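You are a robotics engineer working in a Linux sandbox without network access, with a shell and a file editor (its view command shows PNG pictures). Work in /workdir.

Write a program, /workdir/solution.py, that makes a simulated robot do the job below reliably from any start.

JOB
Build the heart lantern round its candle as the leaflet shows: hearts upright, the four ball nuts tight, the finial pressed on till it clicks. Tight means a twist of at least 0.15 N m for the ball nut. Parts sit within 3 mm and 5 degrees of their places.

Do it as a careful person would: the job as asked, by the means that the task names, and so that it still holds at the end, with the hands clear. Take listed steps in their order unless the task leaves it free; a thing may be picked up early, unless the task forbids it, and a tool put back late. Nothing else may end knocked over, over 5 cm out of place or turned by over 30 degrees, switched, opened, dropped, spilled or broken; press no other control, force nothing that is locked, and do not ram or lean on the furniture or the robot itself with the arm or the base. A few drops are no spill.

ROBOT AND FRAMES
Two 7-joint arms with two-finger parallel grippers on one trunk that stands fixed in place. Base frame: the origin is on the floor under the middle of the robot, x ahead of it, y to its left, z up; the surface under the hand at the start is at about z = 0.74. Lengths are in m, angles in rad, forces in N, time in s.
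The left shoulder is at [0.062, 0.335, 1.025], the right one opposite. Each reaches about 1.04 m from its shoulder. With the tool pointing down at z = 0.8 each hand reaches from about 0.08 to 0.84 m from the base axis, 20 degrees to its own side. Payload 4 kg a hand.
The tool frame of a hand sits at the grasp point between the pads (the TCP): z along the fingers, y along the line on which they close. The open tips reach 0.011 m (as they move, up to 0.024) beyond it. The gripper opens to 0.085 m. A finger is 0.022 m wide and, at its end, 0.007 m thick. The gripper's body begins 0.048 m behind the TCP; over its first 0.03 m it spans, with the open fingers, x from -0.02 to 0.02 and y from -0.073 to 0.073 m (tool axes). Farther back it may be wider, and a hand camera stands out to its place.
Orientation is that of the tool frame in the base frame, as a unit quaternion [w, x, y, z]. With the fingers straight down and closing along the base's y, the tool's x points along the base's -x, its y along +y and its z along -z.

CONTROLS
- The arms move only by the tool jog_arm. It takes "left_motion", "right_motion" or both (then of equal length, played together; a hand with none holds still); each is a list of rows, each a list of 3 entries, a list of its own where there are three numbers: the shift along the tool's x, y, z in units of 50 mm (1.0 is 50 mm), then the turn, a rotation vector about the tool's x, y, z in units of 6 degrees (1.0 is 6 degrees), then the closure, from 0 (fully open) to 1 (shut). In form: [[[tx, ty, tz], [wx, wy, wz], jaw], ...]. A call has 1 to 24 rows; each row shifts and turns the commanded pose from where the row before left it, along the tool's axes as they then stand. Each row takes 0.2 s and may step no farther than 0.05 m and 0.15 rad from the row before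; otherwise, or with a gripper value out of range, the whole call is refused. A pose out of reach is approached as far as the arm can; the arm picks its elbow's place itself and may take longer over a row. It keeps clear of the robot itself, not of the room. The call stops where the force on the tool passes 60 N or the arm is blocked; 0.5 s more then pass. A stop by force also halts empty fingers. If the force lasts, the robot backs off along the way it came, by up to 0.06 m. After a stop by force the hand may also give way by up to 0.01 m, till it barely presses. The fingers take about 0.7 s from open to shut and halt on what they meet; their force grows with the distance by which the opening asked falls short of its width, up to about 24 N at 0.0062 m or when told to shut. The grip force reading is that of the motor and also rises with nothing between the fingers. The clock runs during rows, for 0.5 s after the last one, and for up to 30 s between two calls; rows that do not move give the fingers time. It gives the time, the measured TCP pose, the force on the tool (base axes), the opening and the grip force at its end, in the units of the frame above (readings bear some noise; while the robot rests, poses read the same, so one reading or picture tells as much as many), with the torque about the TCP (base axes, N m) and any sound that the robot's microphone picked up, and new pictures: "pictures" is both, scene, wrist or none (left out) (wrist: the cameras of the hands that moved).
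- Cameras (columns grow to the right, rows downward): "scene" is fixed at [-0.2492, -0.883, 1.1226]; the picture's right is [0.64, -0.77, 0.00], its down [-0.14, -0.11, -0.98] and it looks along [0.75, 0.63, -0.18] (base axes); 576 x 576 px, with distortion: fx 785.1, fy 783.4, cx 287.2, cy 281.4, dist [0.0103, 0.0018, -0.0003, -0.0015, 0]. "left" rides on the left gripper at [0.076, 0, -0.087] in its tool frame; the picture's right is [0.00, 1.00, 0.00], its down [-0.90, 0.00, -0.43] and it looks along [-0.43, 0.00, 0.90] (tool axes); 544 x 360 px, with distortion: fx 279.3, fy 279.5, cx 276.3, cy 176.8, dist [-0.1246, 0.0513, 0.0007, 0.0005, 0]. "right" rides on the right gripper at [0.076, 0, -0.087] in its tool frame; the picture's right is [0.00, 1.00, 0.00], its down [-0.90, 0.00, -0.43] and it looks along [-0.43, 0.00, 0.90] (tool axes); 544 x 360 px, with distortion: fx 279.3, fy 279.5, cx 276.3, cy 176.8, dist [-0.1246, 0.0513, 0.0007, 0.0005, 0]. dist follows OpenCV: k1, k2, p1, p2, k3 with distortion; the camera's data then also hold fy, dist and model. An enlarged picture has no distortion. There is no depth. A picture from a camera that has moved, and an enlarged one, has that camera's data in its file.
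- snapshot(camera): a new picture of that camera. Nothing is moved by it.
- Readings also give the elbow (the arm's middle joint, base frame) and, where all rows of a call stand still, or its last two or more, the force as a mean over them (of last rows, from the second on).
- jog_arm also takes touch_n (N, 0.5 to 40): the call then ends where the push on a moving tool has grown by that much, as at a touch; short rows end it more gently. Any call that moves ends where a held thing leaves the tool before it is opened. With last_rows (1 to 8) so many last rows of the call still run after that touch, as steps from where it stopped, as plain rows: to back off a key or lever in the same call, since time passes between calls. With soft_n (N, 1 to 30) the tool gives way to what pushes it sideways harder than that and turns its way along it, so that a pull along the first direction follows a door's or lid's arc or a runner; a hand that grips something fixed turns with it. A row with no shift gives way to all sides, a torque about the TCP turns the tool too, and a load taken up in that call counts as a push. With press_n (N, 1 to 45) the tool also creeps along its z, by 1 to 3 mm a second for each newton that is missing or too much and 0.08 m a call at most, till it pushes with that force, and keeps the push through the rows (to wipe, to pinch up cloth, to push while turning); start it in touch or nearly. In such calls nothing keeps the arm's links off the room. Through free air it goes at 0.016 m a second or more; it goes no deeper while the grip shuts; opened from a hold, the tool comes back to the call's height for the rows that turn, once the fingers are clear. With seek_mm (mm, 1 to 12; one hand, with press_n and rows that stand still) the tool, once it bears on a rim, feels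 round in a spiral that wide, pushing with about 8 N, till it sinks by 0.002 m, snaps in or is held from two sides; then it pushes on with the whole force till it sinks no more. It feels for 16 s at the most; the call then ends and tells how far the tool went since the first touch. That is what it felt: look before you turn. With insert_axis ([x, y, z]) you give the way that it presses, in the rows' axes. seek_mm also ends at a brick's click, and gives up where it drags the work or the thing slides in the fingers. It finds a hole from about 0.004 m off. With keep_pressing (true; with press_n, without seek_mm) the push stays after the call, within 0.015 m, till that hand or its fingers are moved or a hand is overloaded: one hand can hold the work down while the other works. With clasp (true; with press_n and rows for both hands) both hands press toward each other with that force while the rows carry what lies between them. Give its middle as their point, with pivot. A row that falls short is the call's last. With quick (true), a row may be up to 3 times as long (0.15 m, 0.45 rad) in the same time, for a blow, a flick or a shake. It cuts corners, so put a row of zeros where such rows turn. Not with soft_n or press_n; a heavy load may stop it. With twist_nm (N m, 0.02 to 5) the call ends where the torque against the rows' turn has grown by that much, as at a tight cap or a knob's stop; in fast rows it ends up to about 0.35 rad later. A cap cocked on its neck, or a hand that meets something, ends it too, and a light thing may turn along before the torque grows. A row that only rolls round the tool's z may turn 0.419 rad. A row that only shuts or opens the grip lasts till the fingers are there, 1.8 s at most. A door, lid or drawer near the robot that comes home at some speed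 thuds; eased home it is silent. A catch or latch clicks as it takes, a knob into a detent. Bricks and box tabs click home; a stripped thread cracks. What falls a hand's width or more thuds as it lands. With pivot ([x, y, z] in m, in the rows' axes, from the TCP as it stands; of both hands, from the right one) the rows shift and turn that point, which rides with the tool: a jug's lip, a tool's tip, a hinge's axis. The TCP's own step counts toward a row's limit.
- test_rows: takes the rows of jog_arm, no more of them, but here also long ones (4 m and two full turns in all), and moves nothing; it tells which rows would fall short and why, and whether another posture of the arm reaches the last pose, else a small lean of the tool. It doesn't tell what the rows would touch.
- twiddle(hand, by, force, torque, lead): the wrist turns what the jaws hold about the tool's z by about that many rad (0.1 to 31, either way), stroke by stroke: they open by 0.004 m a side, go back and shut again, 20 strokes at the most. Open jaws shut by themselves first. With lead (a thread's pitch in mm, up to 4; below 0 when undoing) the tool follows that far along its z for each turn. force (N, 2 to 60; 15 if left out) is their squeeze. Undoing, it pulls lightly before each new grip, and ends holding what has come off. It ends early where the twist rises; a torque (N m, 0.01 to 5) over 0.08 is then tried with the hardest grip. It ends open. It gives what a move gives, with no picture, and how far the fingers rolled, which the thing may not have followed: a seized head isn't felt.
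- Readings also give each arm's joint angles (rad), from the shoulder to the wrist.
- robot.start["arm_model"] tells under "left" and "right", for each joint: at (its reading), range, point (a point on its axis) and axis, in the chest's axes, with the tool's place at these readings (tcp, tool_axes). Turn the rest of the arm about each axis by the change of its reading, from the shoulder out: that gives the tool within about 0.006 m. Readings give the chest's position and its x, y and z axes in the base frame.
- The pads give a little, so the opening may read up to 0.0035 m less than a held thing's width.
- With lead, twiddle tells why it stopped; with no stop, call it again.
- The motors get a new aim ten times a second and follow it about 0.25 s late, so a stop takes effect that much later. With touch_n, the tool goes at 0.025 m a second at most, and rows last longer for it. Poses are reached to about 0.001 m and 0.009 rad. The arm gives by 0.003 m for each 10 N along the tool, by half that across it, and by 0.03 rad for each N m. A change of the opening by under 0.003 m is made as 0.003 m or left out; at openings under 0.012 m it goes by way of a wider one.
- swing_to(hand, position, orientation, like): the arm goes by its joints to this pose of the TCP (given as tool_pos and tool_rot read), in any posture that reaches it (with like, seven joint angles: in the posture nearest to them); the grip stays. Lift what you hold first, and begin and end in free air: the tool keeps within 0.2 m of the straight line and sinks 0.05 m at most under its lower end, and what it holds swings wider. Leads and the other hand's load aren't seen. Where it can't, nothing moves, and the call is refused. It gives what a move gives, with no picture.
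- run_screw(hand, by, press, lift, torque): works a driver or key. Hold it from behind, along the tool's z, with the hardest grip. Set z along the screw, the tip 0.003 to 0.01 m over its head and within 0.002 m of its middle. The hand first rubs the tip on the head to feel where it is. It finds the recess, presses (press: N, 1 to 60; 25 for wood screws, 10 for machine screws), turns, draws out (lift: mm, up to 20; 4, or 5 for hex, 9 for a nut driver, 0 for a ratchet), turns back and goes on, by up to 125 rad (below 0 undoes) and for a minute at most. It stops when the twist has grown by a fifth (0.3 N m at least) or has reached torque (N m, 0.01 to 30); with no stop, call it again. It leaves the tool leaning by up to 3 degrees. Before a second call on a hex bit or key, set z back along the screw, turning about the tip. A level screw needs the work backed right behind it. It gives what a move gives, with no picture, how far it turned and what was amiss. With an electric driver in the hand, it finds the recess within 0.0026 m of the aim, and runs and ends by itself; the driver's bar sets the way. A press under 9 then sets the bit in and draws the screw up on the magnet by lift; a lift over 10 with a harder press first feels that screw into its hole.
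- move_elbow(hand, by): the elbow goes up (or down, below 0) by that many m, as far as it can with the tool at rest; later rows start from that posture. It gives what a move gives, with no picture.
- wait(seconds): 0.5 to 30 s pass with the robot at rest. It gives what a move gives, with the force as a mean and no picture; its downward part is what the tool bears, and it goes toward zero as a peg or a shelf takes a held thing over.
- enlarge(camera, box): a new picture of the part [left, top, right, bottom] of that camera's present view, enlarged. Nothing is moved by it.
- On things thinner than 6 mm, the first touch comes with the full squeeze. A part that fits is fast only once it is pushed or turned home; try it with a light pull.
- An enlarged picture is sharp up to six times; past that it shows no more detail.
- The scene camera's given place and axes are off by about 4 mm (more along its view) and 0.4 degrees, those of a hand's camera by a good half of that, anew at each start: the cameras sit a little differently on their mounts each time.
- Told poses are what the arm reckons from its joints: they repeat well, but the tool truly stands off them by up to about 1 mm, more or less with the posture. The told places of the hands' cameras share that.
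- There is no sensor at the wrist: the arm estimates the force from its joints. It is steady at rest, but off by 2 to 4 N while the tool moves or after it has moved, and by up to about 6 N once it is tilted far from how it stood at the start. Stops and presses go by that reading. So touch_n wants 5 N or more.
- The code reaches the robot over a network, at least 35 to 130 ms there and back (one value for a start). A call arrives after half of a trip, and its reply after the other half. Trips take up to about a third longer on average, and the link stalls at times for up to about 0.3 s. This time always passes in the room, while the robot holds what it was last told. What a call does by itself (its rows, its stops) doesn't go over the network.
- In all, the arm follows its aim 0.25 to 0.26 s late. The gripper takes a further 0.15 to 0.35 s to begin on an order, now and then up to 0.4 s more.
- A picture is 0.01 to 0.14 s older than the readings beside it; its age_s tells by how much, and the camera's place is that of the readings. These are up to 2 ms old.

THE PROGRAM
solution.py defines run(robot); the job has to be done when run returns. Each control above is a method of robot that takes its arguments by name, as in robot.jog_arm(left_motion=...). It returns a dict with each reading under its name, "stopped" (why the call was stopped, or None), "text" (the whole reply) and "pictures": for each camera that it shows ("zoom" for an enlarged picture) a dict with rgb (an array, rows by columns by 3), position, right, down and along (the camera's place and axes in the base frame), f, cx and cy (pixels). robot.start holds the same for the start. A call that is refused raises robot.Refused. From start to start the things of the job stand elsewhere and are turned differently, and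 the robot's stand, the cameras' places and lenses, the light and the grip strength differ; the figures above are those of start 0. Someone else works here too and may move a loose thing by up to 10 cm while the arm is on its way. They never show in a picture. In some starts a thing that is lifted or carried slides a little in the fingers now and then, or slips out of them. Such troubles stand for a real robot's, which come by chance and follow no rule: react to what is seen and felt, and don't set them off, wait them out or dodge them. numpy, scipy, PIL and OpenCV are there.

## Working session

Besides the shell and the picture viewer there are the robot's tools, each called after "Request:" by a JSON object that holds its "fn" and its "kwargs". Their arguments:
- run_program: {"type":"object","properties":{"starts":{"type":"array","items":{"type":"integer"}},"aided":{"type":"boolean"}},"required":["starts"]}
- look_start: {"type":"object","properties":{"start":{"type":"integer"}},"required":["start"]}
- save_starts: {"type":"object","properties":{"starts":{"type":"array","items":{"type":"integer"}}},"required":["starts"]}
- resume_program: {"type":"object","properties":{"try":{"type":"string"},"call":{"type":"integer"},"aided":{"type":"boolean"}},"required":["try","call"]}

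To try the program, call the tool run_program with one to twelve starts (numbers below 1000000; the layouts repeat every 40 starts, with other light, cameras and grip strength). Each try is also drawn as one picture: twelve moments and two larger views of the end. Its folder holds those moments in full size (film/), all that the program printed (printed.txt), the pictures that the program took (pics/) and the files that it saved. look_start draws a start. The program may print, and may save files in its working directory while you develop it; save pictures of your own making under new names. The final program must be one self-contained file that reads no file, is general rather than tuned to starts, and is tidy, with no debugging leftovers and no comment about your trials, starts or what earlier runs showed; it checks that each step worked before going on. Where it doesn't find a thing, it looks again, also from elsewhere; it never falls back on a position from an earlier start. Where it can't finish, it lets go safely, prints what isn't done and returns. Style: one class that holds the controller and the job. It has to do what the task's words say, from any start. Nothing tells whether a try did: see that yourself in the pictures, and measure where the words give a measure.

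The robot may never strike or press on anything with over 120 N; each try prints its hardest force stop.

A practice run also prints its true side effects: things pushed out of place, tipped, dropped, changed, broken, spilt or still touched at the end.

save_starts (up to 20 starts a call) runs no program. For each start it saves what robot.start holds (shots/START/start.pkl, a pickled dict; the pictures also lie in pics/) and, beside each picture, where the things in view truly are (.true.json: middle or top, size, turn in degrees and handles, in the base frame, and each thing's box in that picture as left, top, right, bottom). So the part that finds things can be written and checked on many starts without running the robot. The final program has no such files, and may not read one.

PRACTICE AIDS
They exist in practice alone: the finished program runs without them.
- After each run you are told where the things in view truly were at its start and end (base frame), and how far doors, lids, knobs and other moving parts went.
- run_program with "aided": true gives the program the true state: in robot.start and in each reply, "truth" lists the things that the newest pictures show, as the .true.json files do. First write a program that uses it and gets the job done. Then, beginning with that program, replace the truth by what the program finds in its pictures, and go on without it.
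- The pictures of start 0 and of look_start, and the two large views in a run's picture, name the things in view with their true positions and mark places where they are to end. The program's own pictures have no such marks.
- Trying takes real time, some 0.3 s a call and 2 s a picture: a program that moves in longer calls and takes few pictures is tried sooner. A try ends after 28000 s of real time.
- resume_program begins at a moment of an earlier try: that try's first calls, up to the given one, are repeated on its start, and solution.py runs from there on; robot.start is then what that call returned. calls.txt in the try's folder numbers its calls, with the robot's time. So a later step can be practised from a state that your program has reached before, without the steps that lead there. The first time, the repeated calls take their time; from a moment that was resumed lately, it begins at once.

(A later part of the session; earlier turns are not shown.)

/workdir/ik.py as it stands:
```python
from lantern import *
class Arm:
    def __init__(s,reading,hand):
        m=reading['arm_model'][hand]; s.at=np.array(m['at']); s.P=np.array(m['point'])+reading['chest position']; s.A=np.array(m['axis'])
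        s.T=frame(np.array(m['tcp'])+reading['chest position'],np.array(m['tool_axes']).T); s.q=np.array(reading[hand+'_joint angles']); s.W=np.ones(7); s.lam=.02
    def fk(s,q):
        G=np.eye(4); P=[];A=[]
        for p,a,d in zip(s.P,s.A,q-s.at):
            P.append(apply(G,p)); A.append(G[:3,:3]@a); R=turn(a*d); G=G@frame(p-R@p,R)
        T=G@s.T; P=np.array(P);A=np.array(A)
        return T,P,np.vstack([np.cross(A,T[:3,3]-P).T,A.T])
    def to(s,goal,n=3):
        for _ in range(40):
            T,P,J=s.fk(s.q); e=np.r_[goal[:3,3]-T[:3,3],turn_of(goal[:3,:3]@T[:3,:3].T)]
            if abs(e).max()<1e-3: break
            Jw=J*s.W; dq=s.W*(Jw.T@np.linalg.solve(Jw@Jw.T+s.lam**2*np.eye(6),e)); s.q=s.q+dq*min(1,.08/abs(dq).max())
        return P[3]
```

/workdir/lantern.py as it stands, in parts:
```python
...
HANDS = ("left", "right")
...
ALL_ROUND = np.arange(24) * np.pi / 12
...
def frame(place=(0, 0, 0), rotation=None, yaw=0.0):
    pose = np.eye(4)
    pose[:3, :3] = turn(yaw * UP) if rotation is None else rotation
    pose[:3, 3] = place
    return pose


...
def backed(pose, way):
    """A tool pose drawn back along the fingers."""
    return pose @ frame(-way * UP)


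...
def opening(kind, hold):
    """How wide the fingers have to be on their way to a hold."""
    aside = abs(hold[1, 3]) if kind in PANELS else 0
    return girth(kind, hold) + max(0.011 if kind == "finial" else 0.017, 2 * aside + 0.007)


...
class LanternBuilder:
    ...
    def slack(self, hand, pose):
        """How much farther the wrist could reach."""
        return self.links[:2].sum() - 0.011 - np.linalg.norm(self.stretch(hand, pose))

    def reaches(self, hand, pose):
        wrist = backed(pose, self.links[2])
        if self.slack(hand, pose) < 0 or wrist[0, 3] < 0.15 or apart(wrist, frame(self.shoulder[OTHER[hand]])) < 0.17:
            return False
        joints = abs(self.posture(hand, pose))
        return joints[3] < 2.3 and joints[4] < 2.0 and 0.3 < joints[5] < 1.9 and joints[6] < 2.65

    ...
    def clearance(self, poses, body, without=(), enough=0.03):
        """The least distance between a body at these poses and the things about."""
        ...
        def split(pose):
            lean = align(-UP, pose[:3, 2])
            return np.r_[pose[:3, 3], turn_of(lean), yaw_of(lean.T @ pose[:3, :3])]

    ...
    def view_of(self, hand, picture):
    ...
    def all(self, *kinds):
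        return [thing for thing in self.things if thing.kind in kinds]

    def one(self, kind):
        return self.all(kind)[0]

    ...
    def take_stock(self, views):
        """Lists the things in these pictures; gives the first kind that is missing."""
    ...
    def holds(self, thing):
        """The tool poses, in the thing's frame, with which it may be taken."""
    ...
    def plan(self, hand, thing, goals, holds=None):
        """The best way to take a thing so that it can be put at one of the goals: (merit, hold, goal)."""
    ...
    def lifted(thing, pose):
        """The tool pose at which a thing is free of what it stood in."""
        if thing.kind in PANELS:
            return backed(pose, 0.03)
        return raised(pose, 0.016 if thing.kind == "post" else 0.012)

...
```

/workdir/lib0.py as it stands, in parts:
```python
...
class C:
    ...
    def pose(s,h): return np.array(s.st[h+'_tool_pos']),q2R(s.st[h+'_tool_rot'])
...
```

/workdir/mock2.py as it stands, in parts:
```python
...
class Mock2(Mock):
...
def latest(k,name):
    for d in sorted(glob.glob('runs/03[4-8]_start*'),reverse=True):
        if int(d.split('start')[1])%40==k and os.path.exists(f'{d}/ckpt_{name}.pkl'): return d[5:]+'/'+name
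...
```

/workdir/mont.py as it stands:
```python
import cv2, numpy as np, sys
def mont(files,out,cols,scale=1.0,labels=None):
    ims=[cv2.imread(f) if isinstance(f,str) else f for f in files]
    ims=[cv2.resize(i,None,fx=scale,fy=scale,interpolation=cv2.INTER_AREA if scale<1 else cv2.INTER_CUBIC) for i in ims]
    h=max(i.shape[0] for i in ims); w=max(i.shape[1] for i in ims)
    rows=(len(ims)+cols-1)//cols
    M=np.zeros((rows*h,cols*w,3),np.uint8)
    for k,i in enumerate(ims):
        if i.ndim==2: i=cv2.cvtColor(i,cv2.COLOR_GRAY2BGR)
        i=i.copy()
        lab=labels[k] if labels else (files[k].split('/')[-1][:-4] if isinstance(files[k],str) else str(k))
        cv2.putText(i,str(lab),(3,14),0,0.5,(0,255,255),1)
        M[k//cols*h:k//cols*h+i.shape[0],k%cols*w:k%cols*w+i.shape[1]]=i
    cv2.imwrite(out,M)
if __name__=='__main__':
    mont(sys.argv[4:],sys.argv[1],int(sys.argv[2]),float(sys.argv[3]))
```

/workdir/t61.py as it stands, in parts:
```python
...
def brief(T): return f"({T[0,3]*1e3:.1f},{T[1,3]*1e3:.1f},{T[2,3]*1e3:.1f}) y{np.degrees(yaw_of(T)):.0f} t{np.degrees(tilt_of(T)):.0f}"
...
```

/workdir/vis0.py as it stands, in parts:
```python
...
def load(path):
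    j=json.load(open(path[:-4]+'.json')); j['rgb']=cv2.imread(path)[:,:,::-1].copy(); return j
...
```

View /workdir/runs/058_start419/film.png

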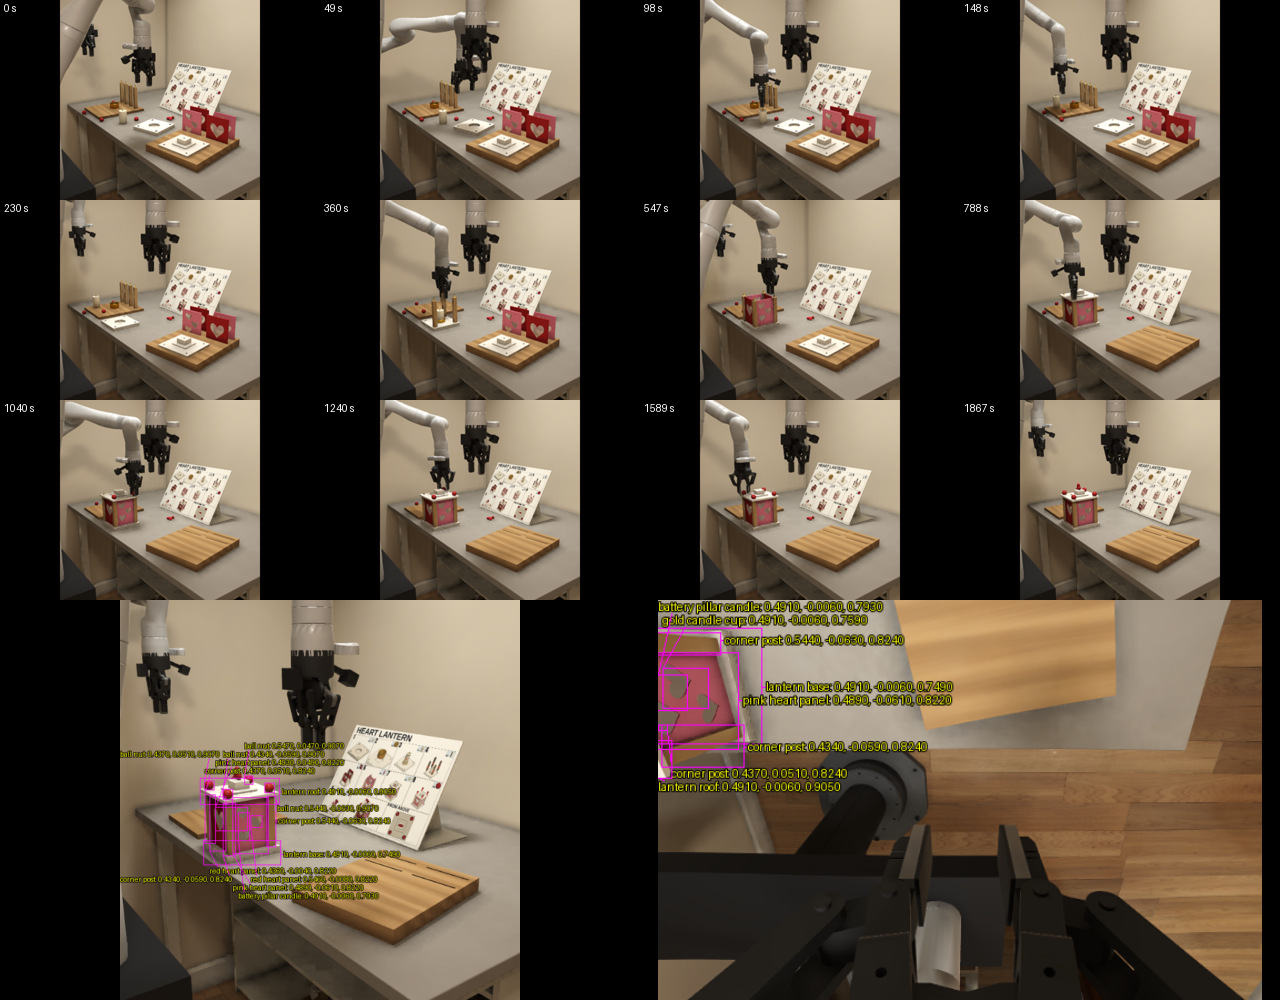

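```bash
cd /workdir && python3 - <<'E'
import cv2,glob,numpy as np
ims=[]
for k in (419,409,412):
    f=sorted(glob.glob(f'runs/058_start{k}/film/*.png'))[-1]; im=cv2.imread(f); print(im.shape)
    ims.append(cv2.resize(im[220:320,120:230],None,fx=4,fy=4,interpolation=cv2.INTER_CUBIC))
cv2.imwrite('v/c.png',np.hstack(ims))
a=cv2.imread('v/a.png'); c=np.hstack(ims); w=max(a.shape[1],c.shape[1])
cv2.imwrite('v/a.png',np.vstack([np.pad(x,((0,0),(0,w-x.shape[1]),(0,0))) for x in (a,c)]))
E
P=runs/058_start413/pics; python3 mont.py v/b.png 3 0.8 $P/205_zoom.png $P/213_zoom.png $P/223_zoom.png $P/226_zoom.png $P/230_zoom.png $P/234_zoom.png $P/237_zoom.png $P/241_zoom.png $P/245_zoom.png; sed -n '172,215p' runs/058_start413/calls.txt | awk '{printf "%s:%s:%s  ", $1,$2,$4}'; P=runs/058_start416/pics; ls $P | grep png | tr '\n' ' '; python3 mont.py v/d.png 3 0.8 $(ls $P/*left.png | tail -3); python3 - <<'E'
import json,glob,numpy as np
for f in sorted(glob.glob('/workdir/runs/058_start413/pics/*.json')):
    n=int(f.split('/')[-1].split('_')[0])
    if 190<n<250:
        d=json.load(open(f)); print(f.split('/')[-1][:3],np.round(d.get('position',0),3),np.round(d.get('along',0),2),end=' | ')
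E
```

```text
(400, 640, 3)
(400, 640, 3)
(400, 640, 3)
172:285.6:jog_arm  173:285.7:enlarge  174:287.7:jog_arm  175:289.1:jog_arm  176:290.9:jog_arm  177:292.3:jog_arm  178:293.4:jog_arm  179:296.9:jog_arm  180:297.0:enlarge  181:298.2:jog_arm  182:300.6:jog_arm  183:302.0:jog_arm  184:303.2:jog_arm  185:304.9:jog_arm  186:309.8:jog_arm  187:311.2:jog_arm  188:314.6:jog_arm  189:314.7:enlarge  190:316.4:jog_arm  191:317.6:jog_arm  192:317.7:enlarge  193:319.3:jog_arm  194:320.6:jog_arm  195:320.7:enlarge  196:341.1:jog_arm  197:343.4:jog_arm  198:343.5:enlarge  199:344.5:jog_arm  200:347.4:jog_arm  201:347.5:enlarge  202:350.5:jog_arm  203:352.2:move_elbow  204:353.4:jog_arm  205:353.5:enlarge  206:359.6:jog_arm  207:360.8:jog_arm  208:360.9:enlarge  209:362.0:jog_arm  210:365.0:jog_arm  211:365.1:enlarge  212:366.2:jog_arm  213:369.2:jog_arm  214:369.3:enlarge  215:372.1:jog_arm  000_left.png 000_right.png 000_scene.png 010_right.png 013_right.png 019_left.png 023_left.png 026_left.png 030_zoom.png 035_zoom.png 039_zoom.png 042_zoom.png 049_zoom.png 053_zoom.png 056_zoom.png 060_zoom.png 067_zoom.png 075_zoom.png 080_zoom.png 090_zoom.png 091_zoom.png 193 [0.745 0.205 1.029] [ 0.01  0.43 -0.9 ] | 202 [0.659 0.058 1.008] [-0.43 -0.   -0.9 ] | 203 [0.659 0.058 1.008] [-0.43 -0.   -0.9 ] | 205 [0.66  0.056 1.009] [-0.43  0.01 -0.9 ] | 213 [0.746 0.415 1.028] [-0.   -0.43 -0.9 ] | 223 [ 0.492 -0.025  1.221] [ 0. -0. -1.] | 226 [0.451 0.096 1.221] [ 0. -0. -1.] | 230 [0.492 0.215 1.221] [ 0.  0. -1.] | 234 [ 0.477 -0.08   1.036] [-0.12  0.42 -0.9 ] | 237 [0.548 0.012 1.036] [-0.43 -0.   -0.9 ] | 241 [0.478 0.105 1.037] [-0.12 -0.41 -0.9 ] | 245 [ 0.476 -0.086  1.036] [-0.11  0.42 -0.9 ] | 248 [0.547 0.006 1.036] [-0.43 -0.   -0.9 ] | 
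```

View /workdir/v/a.png

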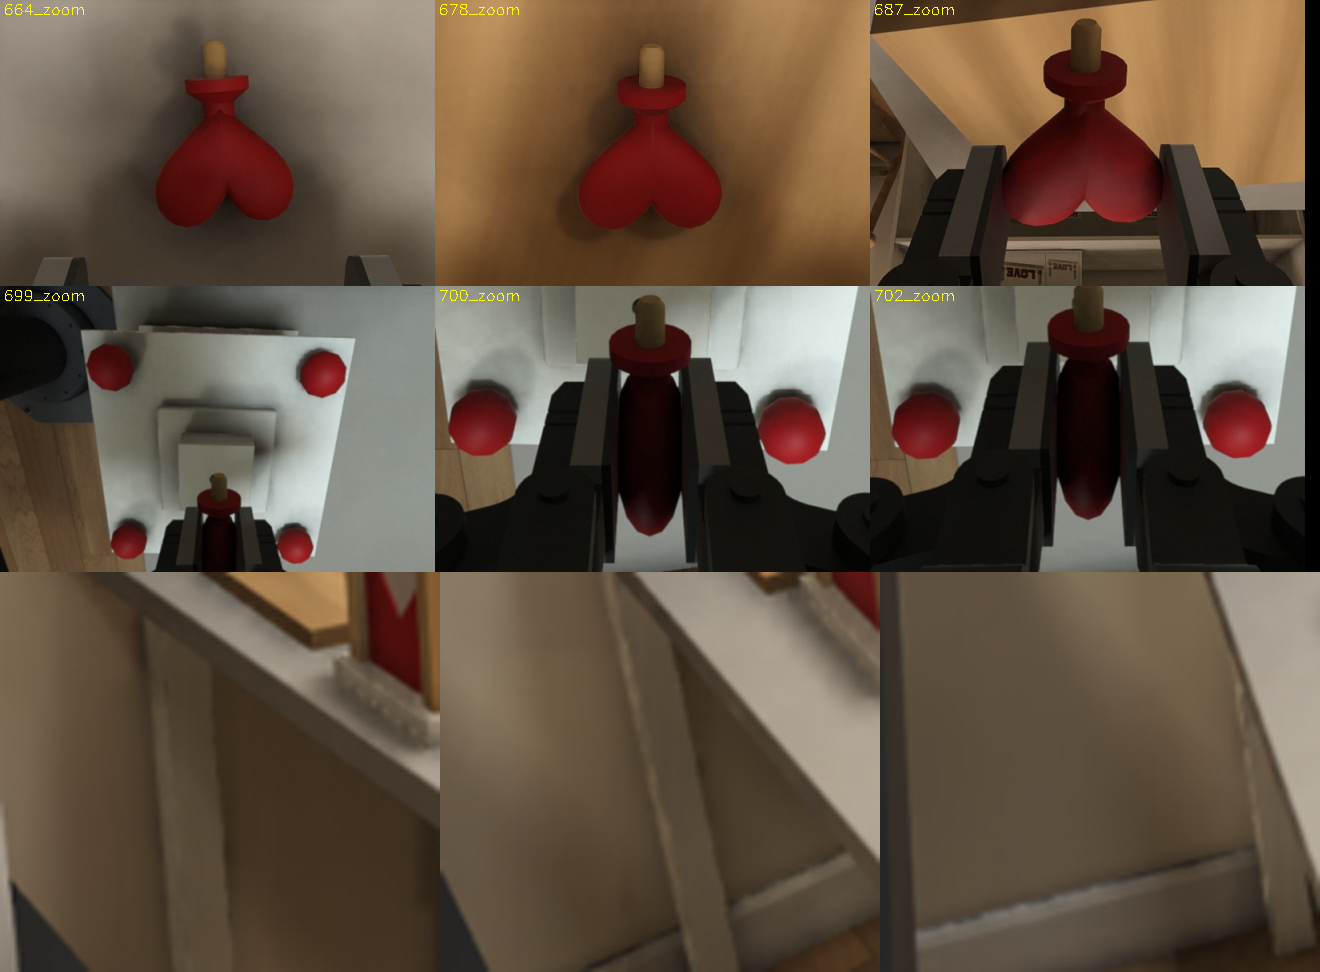

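View /workdir/v/b.png

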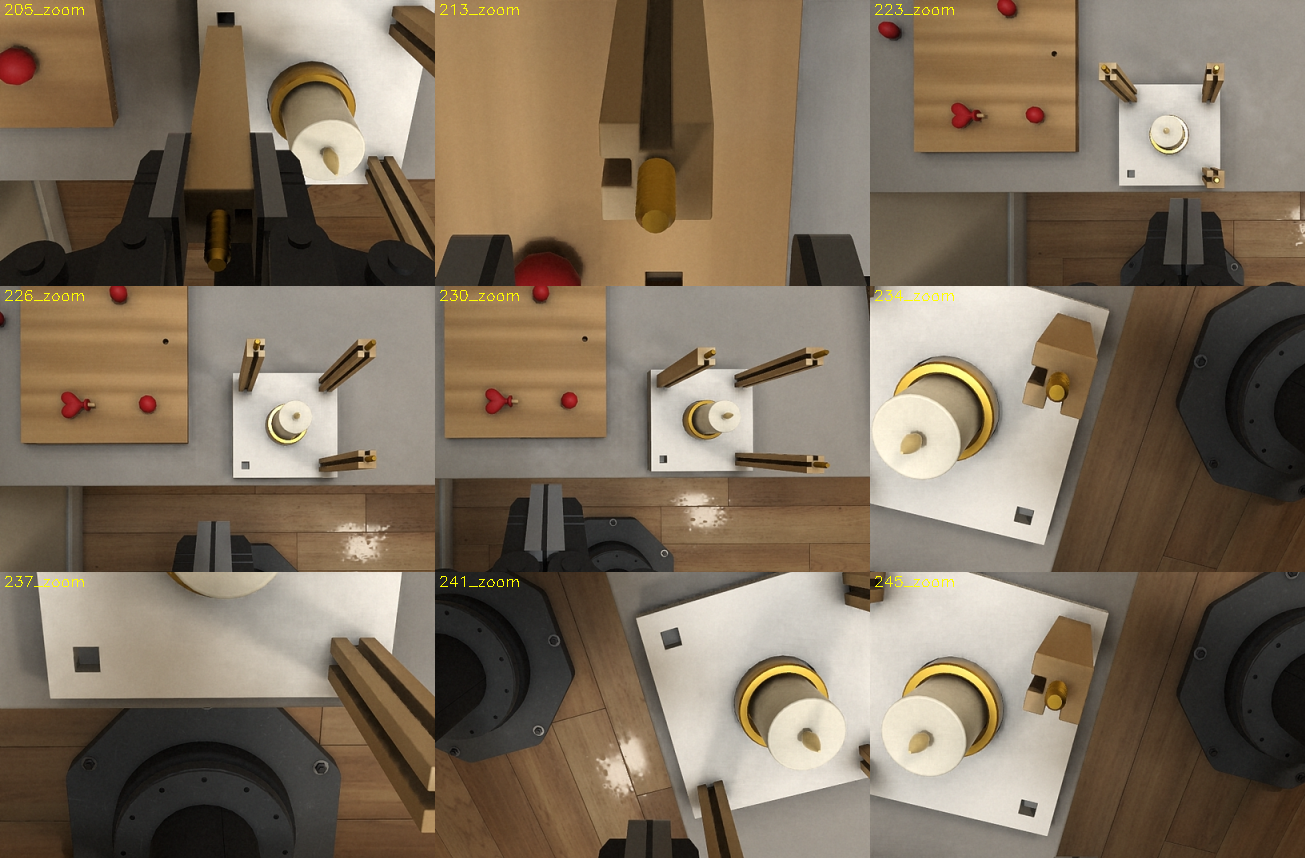

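View /workdir/v/d.png

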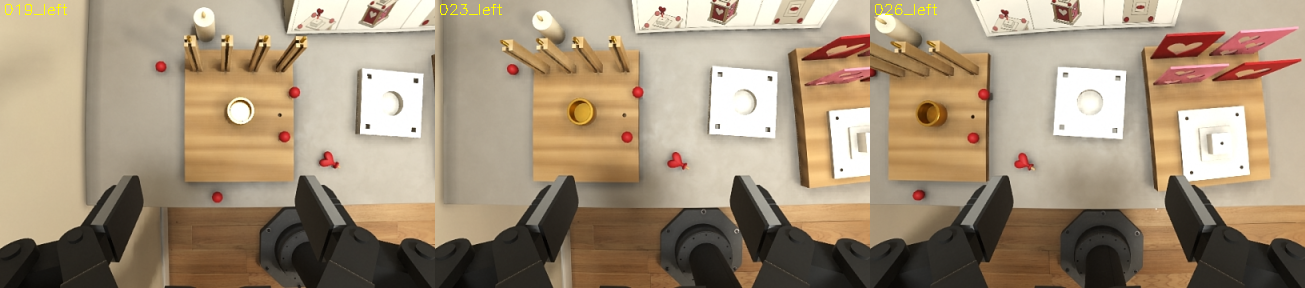

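```bash
cd /workdir && cat > t63.py <<'E'
import sys,json,glob,time
from mock2 import *
s=Mock2(latest(16,'finding_the_parts')); print([ (t.kind,brief(t.pose)) for t in s.all('candle','leaflet','post rack')],s.shoulder,s.links)
old=s.things
s.mount={h:np.eye(4) for h in HANDS}
for h in HANDS: s.reading[h+'_grip_width']=.0853
views=[]
for f in [f for f in sorted(glob.glob('runs/058_start416/pics/*.png')) if 'zoom' not in f and '000_' not in f][:5]:
    d=json.load(open(f[:-3]+'json')); d['rgb']=cv2.imread(f)[:,:,::-1]; views.append(s.view_of(f.split('_')[-1][:-4],d))
print(s.take_stock(views),[ (t.kind,brief(t.pose)) for t in s.all('candle','leaflet','post rack')])
pickle.dump((s.things,s.fixtures),open('t416.pkl','wb'))
for things in (old,s.things):
  s.things=things; t=s.one('candle')
  for hold in s.holds(t):
    tool=t.pose@hold
    if s.reaches('left',tool):
        body=s.body(opening('candle',hold))
        rooms=[round(1e3*s.clearance([backed(tool,w)],body,[t]),1) for w in (0,.008,.03,.06)]
        if min(rooms)>-3: print(brief(tool),'slack %.3f'%s.slack('left',s.lifted(t,tool)),rooms)
  print(s.plan('left',t,[frame([.525,.03,.749],yaw=y) for y in ALL_ROUND[::2]])[0])
E
python3 t63.py 2>&1 | sed 's/np.float64//g'
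cat > solution.py <<'E'
import numpy as np
def run(robot):
    def go(rows,**k):
        r=robot.jog_arm(right_motion=rows,**k)
        print(k,r['right_tool_pos'],r['right_contact_force'],r['right_wrist_torque'],r['right_grip_width'],r['right_gripper_force'],r['stopped'],r.get('heard')); return r
    row=lambda z,j=1.0:[[0,0,z/50],[0,0,0],j]
    print(robot.start['right_tool_pos'])
    go([row(4)]*5,touch_n=6); robot.enlarge(camera='right',box=[180,110,370,236])
    for f in (18,26,32,38,45,45):
        r=go([row(0)]*10,press_n=f)
        if f in (18,32,45): robot.enlarge(camera='right',box=[180,110,370,236])
    print(r['text'])
    go([row(-2)]); go([row(0,.65)]); go([row(-12.5,.65)]*4); robot.enlarge(camera='right',box=[180,60,370,186])
    go([row(0)]); go([row(4)]*9,touch_n=6)
    for f in (26,38,45,45): go([row(0)]*10,press_n=f)
    go([row(1)]*24,touch_n=40)
    go([row(-10)]*4+[row(0,.5)]*5); robot.enlarge(camera='right',box=[180,60,370,186])
E
```

```text
[('post rack', '(645,399,740) y-0 t0'), ('leaflet', '(843,79,740) y4 t31'), ('candle', '(826,465,740) y0 t0')] {'left': array([0.06 , 0.335, 1.025]), 'right': array([ 0.064, -0.334,  1.025])} [0.421 0.314 0.31 ]
None [('post rack', '(644,401,740) y0 t0'), ('leaflet', '(841,85,740) y4 t31'), ('candle', '(826,471,740) y0 t0')]
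(826,465,806) y-15 t12 slack -0.001 [(-0.2), (-0.2), (5.9), (24.7)]
(826,465,806) y-0 t12 slack 0.005 [(-1.8), (-1.6), (5.1), 30.0]
(826,465,806) y15 t12 slack 0.005 [(3.6), (3.6), (8.6), (24.6)]
(826,465,806) y30 t12 slack 0.001 [(2.7), (2.7), (8.9), (15.8)]
(826,465,806) y60 t18 slack -0.000 [(-1.7), (-1.7), (-1.5), (3.9)]
-0.6938057628659203
(826,471,806) y-30 t18 slack 0.012 [(-2.3), (-1.1), (3.0), (5.1)]
(826,471,806) y-0 t12 slack 0.004 [(-0.4), (-0.5), (5.0), 30.0]
(826,471,806) y15 t12 slack 0.004 [(5.5), (5.4), (10.0), (26.5)]
(826,471,806) y15 t18 slack 0.036 [(-2.5), (-2.3), (-1.0), (16.6)]
(826,471,806) y30 t12 slack 0.000 [(6.1), (6.1), (11.7), (19.0)]
(826,471,806) y30 t18 slack 0.030 [(-1.0), (-1.1), (1.1), (10.4)]
(826,471,806) y60 t18 slack -0.001 [(-2.4), (-2.4), (-2.3), (3.0)]
-0.5440121077572554
```

Request:
{"fn": "resume_program", "kwargs": {"try": "058_start419", "call": 639}}

```text
start 419: the program ran to its end; ended at 1883 s after 25 calls; force stops 1, the hardest at 61 N; side effects: none; picture: runs/059_start419/film.png
truly, at the start (base frame, m): lantern base middle [0.598, -0.151, 0.749], turned 107.0 degrees; corner post middle [0.679, 0.327, 0.821], turned -92.0 degrees; red heart panel middle [0.712, -0.342, 0.807], turned -79.0 degrees; corner post middle [0.677, 0.269, 0.821], turned -92.0 degrees; pink heart panel middle [0.736, -0.468, 0.807], turned -79.0 degrees; corner post middle [0.676, 0.211, 0.821], turned -92.0 degrees; red heart panel middle [0.682, -0.478, 0.807], turned -79.0 degrees; corner post middle [0.674, 0.153, 0.821], turned -92.0 degrees; pink heart panel middle [0.658, -0.352, 0.807], turned -79.0 degrees; gold candle cup middle [0.581, 0.243, 0.769], turned -92.0 degrees; battery pillar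 candle middle [0.511, 0.006, 0.784], turned -160.0 degrees; lantern roof middle [0.54, -0.44, 0.787], turned -79.0 degrees; ball nut middle [0.408, 0.278, 0.751], turned -2.0 degrees; ball nut middle [0.588, 0.002, 0.751], turned -40.0 degrees; ball nut middle [0.435, 0.101, 0.751], turned 134.0 degrees; ball nut middle [0.636, 0.37, 0.751], turned -48.0 degrees
truly, at the end (base frame, m): lantern base middle [0.491, -0.004, 0.749], turned 88.0 degrees; corner post middle [0.438, 0.052, 0.824], turned 85.0 degrees; red heart panel middle [0.436, -0.003, 0.822], turned 89.0 degrees; corner post middle [0.548, 0.049, 0.824], turned -5.0 degrees; pink heart panel middle [0.493, 0.051, 0.822], turned 179.0 degrees; corner post middle [0.545, -0.06, 0.824], turned -95.0 degrees; red heart panel middle [0.546, -0.006, 0.822], turned 89.0 degrees; corner post middle [0.435, -0.057, 0.824], turned 175.0 degrees; pink heart panel middle [0.49, -0.059, 0.822], turned -1.0 degrees; gold candle cup middle [0.492, -0.004, 0.759], turned -92.0 degrees; battery pillar candle middle [0.492, -0.004, 0.793], turned -165.0 degrees; lantern roof middle [0.492, -0.004, 0.905], turned -91.0 degrees; ball nut middle [0.545, -0.06, 0.907], turned 59.0 degrees; ball nut middle [0.435, -0.057, 0.907], turned 21.0 degrees; ball nut middle [0.438, 0.052, 0.907], turned -100.0 degrees; ball nut middle [0.548, 0.049, 0.907], turned -69.0 degrees
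, 37.0] [-0.29, 0.1, 0.3] 0.0136 37.2 None None
{'press_n': 45} [0.4928, 0.0085, 0.9466] [-7.3, -1.3, 44.6] [-0.41, 0.19, 0.32] 0.0136 36.9 None None
{'press_n': 45} [0.4933, 0.0087, 0.9463] [-6.1, -0.3, 44.4] [-0.35, 0.2, 0.29] 0.0136 36.9 None None
t: 1857.8
left_tool_pos: [0.4477, 0.3851, 1.0788]
left_tool_rot: [0.002, 1.0, -0.002, 0.003]
left_contact_force: [0.8, -0.1, 0.2]
left_mean force: [0.8, -0.08, 0.18]
left_wrist_torque: [0.24, 0.25, -0.17]
left_grip_width: 0.0464
left_gripper_force: 0.1
left_joint angles: [0.127, 0.194, 0.342, 1.546, -0.07, 1.41, 0.223]
left_elbow: [0.143, 0.3249, 1.4371]
right_tool_pos: [0.4933, 0.0087, 0.9463]
right_tool_rot: [-0.008, 0.714, 0.699, 0.021]
right_contact_force: [-6.1, -0.3, 44.4]
right_mean force: [-6.72, -0.83, 44.84]
right_wrist_torque: [-0.35, 0.2, 0.29]
right_grip_width: 0.0136
right_gripper_force: 36.9
right_joint angles: [0.569, 0.628, -0.14, 1.309, 0.068, 1.171, 0.843]
right_elbow: [0.271, -0.202, 1.3659]
right joints allow a turn about the tool's z of: [4.538, -2.793]
chest position: [-0.0005, -0.0001, 1.0248]
chest axes: [[1.0, 0.0, 0.0009], [0.0, 1.0, 0.0], [-0.0009, 0.0, 1.0]]
{} [0.4933, 0.0087, 0.9463] [-4.8, 0.0, 41.4] [-0.11, 0.21, 0.14] 0.0136 36.8 None None
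{} [0.4938, 0.008, 0.9469] [0.0, -1.2, 0.6] [0.17, -0.04, 0.07] 0.0296 0.1 None None
{} [0.4934, 0.0009, 0.9685] [-0.2, -1.1, 1.1] [0.21, -0.16, 0.03] 0.0296 0.1 None None
{} [0.4931, 0.001, 0.9686] [0.1, -1.3, 1.4] [0.22, -0.05, 0.14] 0.0112 37.3 None None
{'touch_n': 6} [0.4932, 0.0009, 0.9686] [0.2, -2.0, 1.6] [0.26, -0.09, 0.08] 0.0108 37.1 stopped in row 2 (right hand): the force on the tool changed by as much as was asked; the commanded pose now lies on the row's line, as far along as the tool got None
{'press_n': 26} [0.4932, 0.0011, 0.9685] [-3.0, -6.4, 25.3] [0.28, 0.07, 0.1] 0.0108 37.1 None None
{'press_n': 38} [0.4961, 0.0021, 0.9675] [-2.5, -8.4, 38.7] [0.26, 0.04, 0.17] 0.0116 36.9 None None
{'press_n': 45} [0.4984, 0.0024, 0.9665] [-1.2, -8.0, 44.9] [0.22, -0.01, 0.22] 0.0124 36.5 None None
{'press_n': 45} [0.4985, 0.0027, 0.9664] [-0.8, -7.0, 45.1] [0.23, 0.0, 0.24] 0.0124 36.2 None None
{'touch_n': 40} [0.5029, 0.0033, 0.9678] [-2.1, -2.5, 9.0] [0.12, -0.07, 0.28] 0.0112 36.9 stopped in row 16 (right hand): the force on the tool passed its limit at 61 N (the readings are from after the stop); the commanded pose is now the measured one None
{} [0.501, 0.0013, 1.0025] [-0.5, -1.2, -0.2] [0.17, -0.11, 0.1] 0.0432 0.0 None None
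```

```bash
cd /workdir && cat runs/059_start419/printed.txt | cut -c1-260 | head -60; ls runs/059_start419 runs/059_start419/pics; cat solution.py
```

```text
[0.4923, 0.0009, 0.9695]
{'touch_n': 6} [0.4922, 0.001, 0.9534] [-0.1, -2.2, 1.6] [0.33, -0.07, 0.26] 0.0136 36.7 stopped in row 5 (right hand): the force on the tool changed by as much as was asked; the commanded pose now lies on the row's line, as far along as the tool got None
{'press_n': 18} [0.4927, 0.0067, 0.9492] [-2.0, 2.7, 16.0] [0.15, -0.16, 0.2] 0.0136 37.1 None None
{'press_n': 26} [0.4923, 0.0085, 0.9468] [-3.3, 3.8, 26.0] [-0.07, -0.05, 0.22] 0.0136 36.3 None None
{'press_n': 32} [0.4925, 0.0085, 0.9468] [-5.7, 1.4, 32.7] [-0.22, 0.08, 0.24] 0.0136 36.9 None None
{'press_n': 38} [0.4926, 0.0085, 0.9467] [-5.7, 0.1, 37.0] [-0.29, 0.1, 0.3] 0.0136 37.2 None None
{'press_n': 45} [0.4928, 0.0085, 0.9466] [-7.3, -1.3, 44.6] [-0.41, 0.19, 0.32] 0.0136 36.9 None None
{'press_n': 45} [0.4933, 0.0087, 0.9463] [-6.1, -0.3, 44.4] [-0.35, 0.2, 0.29] 0.0136 36.9 None None
t: 1857.8
left_tool_pos: [0.4477, 0.3851, 1.0788]
left_tool_rot: [0.002, 1.0, -0.002, 0.003]
left_contact_force: [0.8, -0.1, 0.2]
left_mean force: [0.8, -0.08, 0.18]
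left_wrist_torque: [0.24, 0.25, -0.17]
left_grip_width: 0.0464
left_gripper_force: 0.1
left_joint angles: [0.127, 0.194, 0.342, 1.546, -0.07, 1.41, 0.223]
left_elbow: [0.143, 0.3249, 1.4371]
right_tool_pos: [0.4933, 0.0087, 0.9463]
right_tool_rot: [-0.008, 0.714, 0.699, 0.021]
right_contact_force: [-6.1, -0.3, 44.4]
right_mean force: [-6.72, -0.83, 44.84]
right_wrist_torque: [-0.35, 0.2, 0.29]
right_grip_width: 0.0136
right_gripper_force: 36.9
right_joint angles: [0.569, 0.628, -0.14, 1.309, 0.068, 1.171, 0.843]
right_elbow: [0.271, -0.202, 1.3659]
right joints allow a turn about the tool's z of: [4.538, -2.793]
chest position: [-0.0005, -0.0001, 1.0248]
chest axes: [[1.0, 0.0, 0.0009], [0.0, 1.0, 0.0], [-0.0009, 0.0, 1.0]]
{} [0.4933, 0.0087, 0.9463] [-4.8, 0.0, 41.4] [-0.11, 0.21, 0.14] 0.0136 36.8 None None
{} [0.4938, 0.008, 0.9469] [0.0, -1.2, 0.6] [0.17, -0.04, 0.07] 0.0296 0.1 None None
{} [0.4934, 0.0009, 0.9685] [-0.2, -1.1, 1.1] [0.21, -0.16, 0.03] 0.0296 0.1 None None
{} [0.4931, 0.001, 0.9686] [0.1, -1.3, 1.4] [0.22, -0.05, 0.14] 0.0112 37.3 None None
{'touch_n': 6} [0.4932, 0.0009, 0.9686] [0.2, -2.0, 1.6] [0.26, -0.09, 0.08] 0.0108 37.1 stopped in row 2 (right hand): the force on the tool changed by as much as was asked; the commanded pose now lies on the row's line, as far along as the tool got None
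{'press_n': 26} [0.4932, 0.0011, 0.9685] [-3.0, -6.4, 25.3] [0.28, 0.07, 0.1] 0.0108 37.1 None None
{'press_n': 38} [0.4961, 0.0021, 0.9675] [-2.5, -8.4, 38.7] [0.26, 0.04, 0.17] 0.0116 36.9 None None
{'press_n': 45} [0.4984, 0.0024, 0.9665] [-1.2, -8.0, 44.9] [0.22, -0.01, 0.22] 0.0124 36.5 None None
{'press_n': 45} [0.4985, 0.0027, 0.9664] [-0.8, -7.0, 45.1] [0.23, 0.0, 0.24] 0.0124 36.2 None None
{'touch_n': 40} [0.5029, 0.0033, 0.9678] [-2.1, -2.5, 9.0] [0.12, -0.07, 0.28] 0.0112 36.9 stopped in row 16 (right hand): the force on the tool passed its limit at 61 N (the readings are from after the stop); the commanded pose is now the measured one None
{} [0.501, 0.0013, 1.0025] [-0.5, -1.2, -0.2] [0.17, -0.11, 0.1] 0.0432 0.0 None None
runs/059_start419:
calls.txt
film
film.png
pics
printed.txt
solution.py

runs/059_start419/pics:
706_zoom.json
706_zoom.png
708_zoom.json
708_zoom.png
711_zoom.json
711_zoom.png
714_zoom.json
714_zoom.png
716_zoom.json
716_zoom.png
721_zoom.json
721_zoom.png
730_zoom.json
730_zoom.png
import numpy as np
def run(robot):
    def go(rows,**k):
        r=robot.jog_arm(right_motion=rows,**k)
        print(k,r['right_tool_pos'],r['right_contact_force'],r['right_wrist_torque'],r['right_grip_width'],r['right_gripper_force'],r['stopped'],r.get('heard')); return r
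    row=lambda z,j=1.0:[[0,0,z/50],[0,0,0],j]
    print(robot.start['right_tool_pos'])
    go([row(4)]*5,touch_n=6); robot.enlarge(camera='right',box=[180,110,370,236])
    for f in (18,26,32,38,45,45):
        r=go([row(0)]*10,press_n=f)
        if f in (18,32,45): robot.enlarge(camera='right',box=[180,110,370,236])
    print(r['text'])
    go([row(-2)]); go([row(0,.65)]); go([row(-12.5,.65)]*4); robot.enlarge(camera='right',box=[180,60,370,186])
    go([row(0)]); go([row(4)]*9,touch_n=6)
    for f in (26,38,45,45): go([row(0)]*10,press_n=f)
    go([row(1)]*24,touch_n=40)
    go([row(-10)]*4+[row(0,.5)]*5); robot.enlarge(camera='right',box=[180,60,370,186])
```

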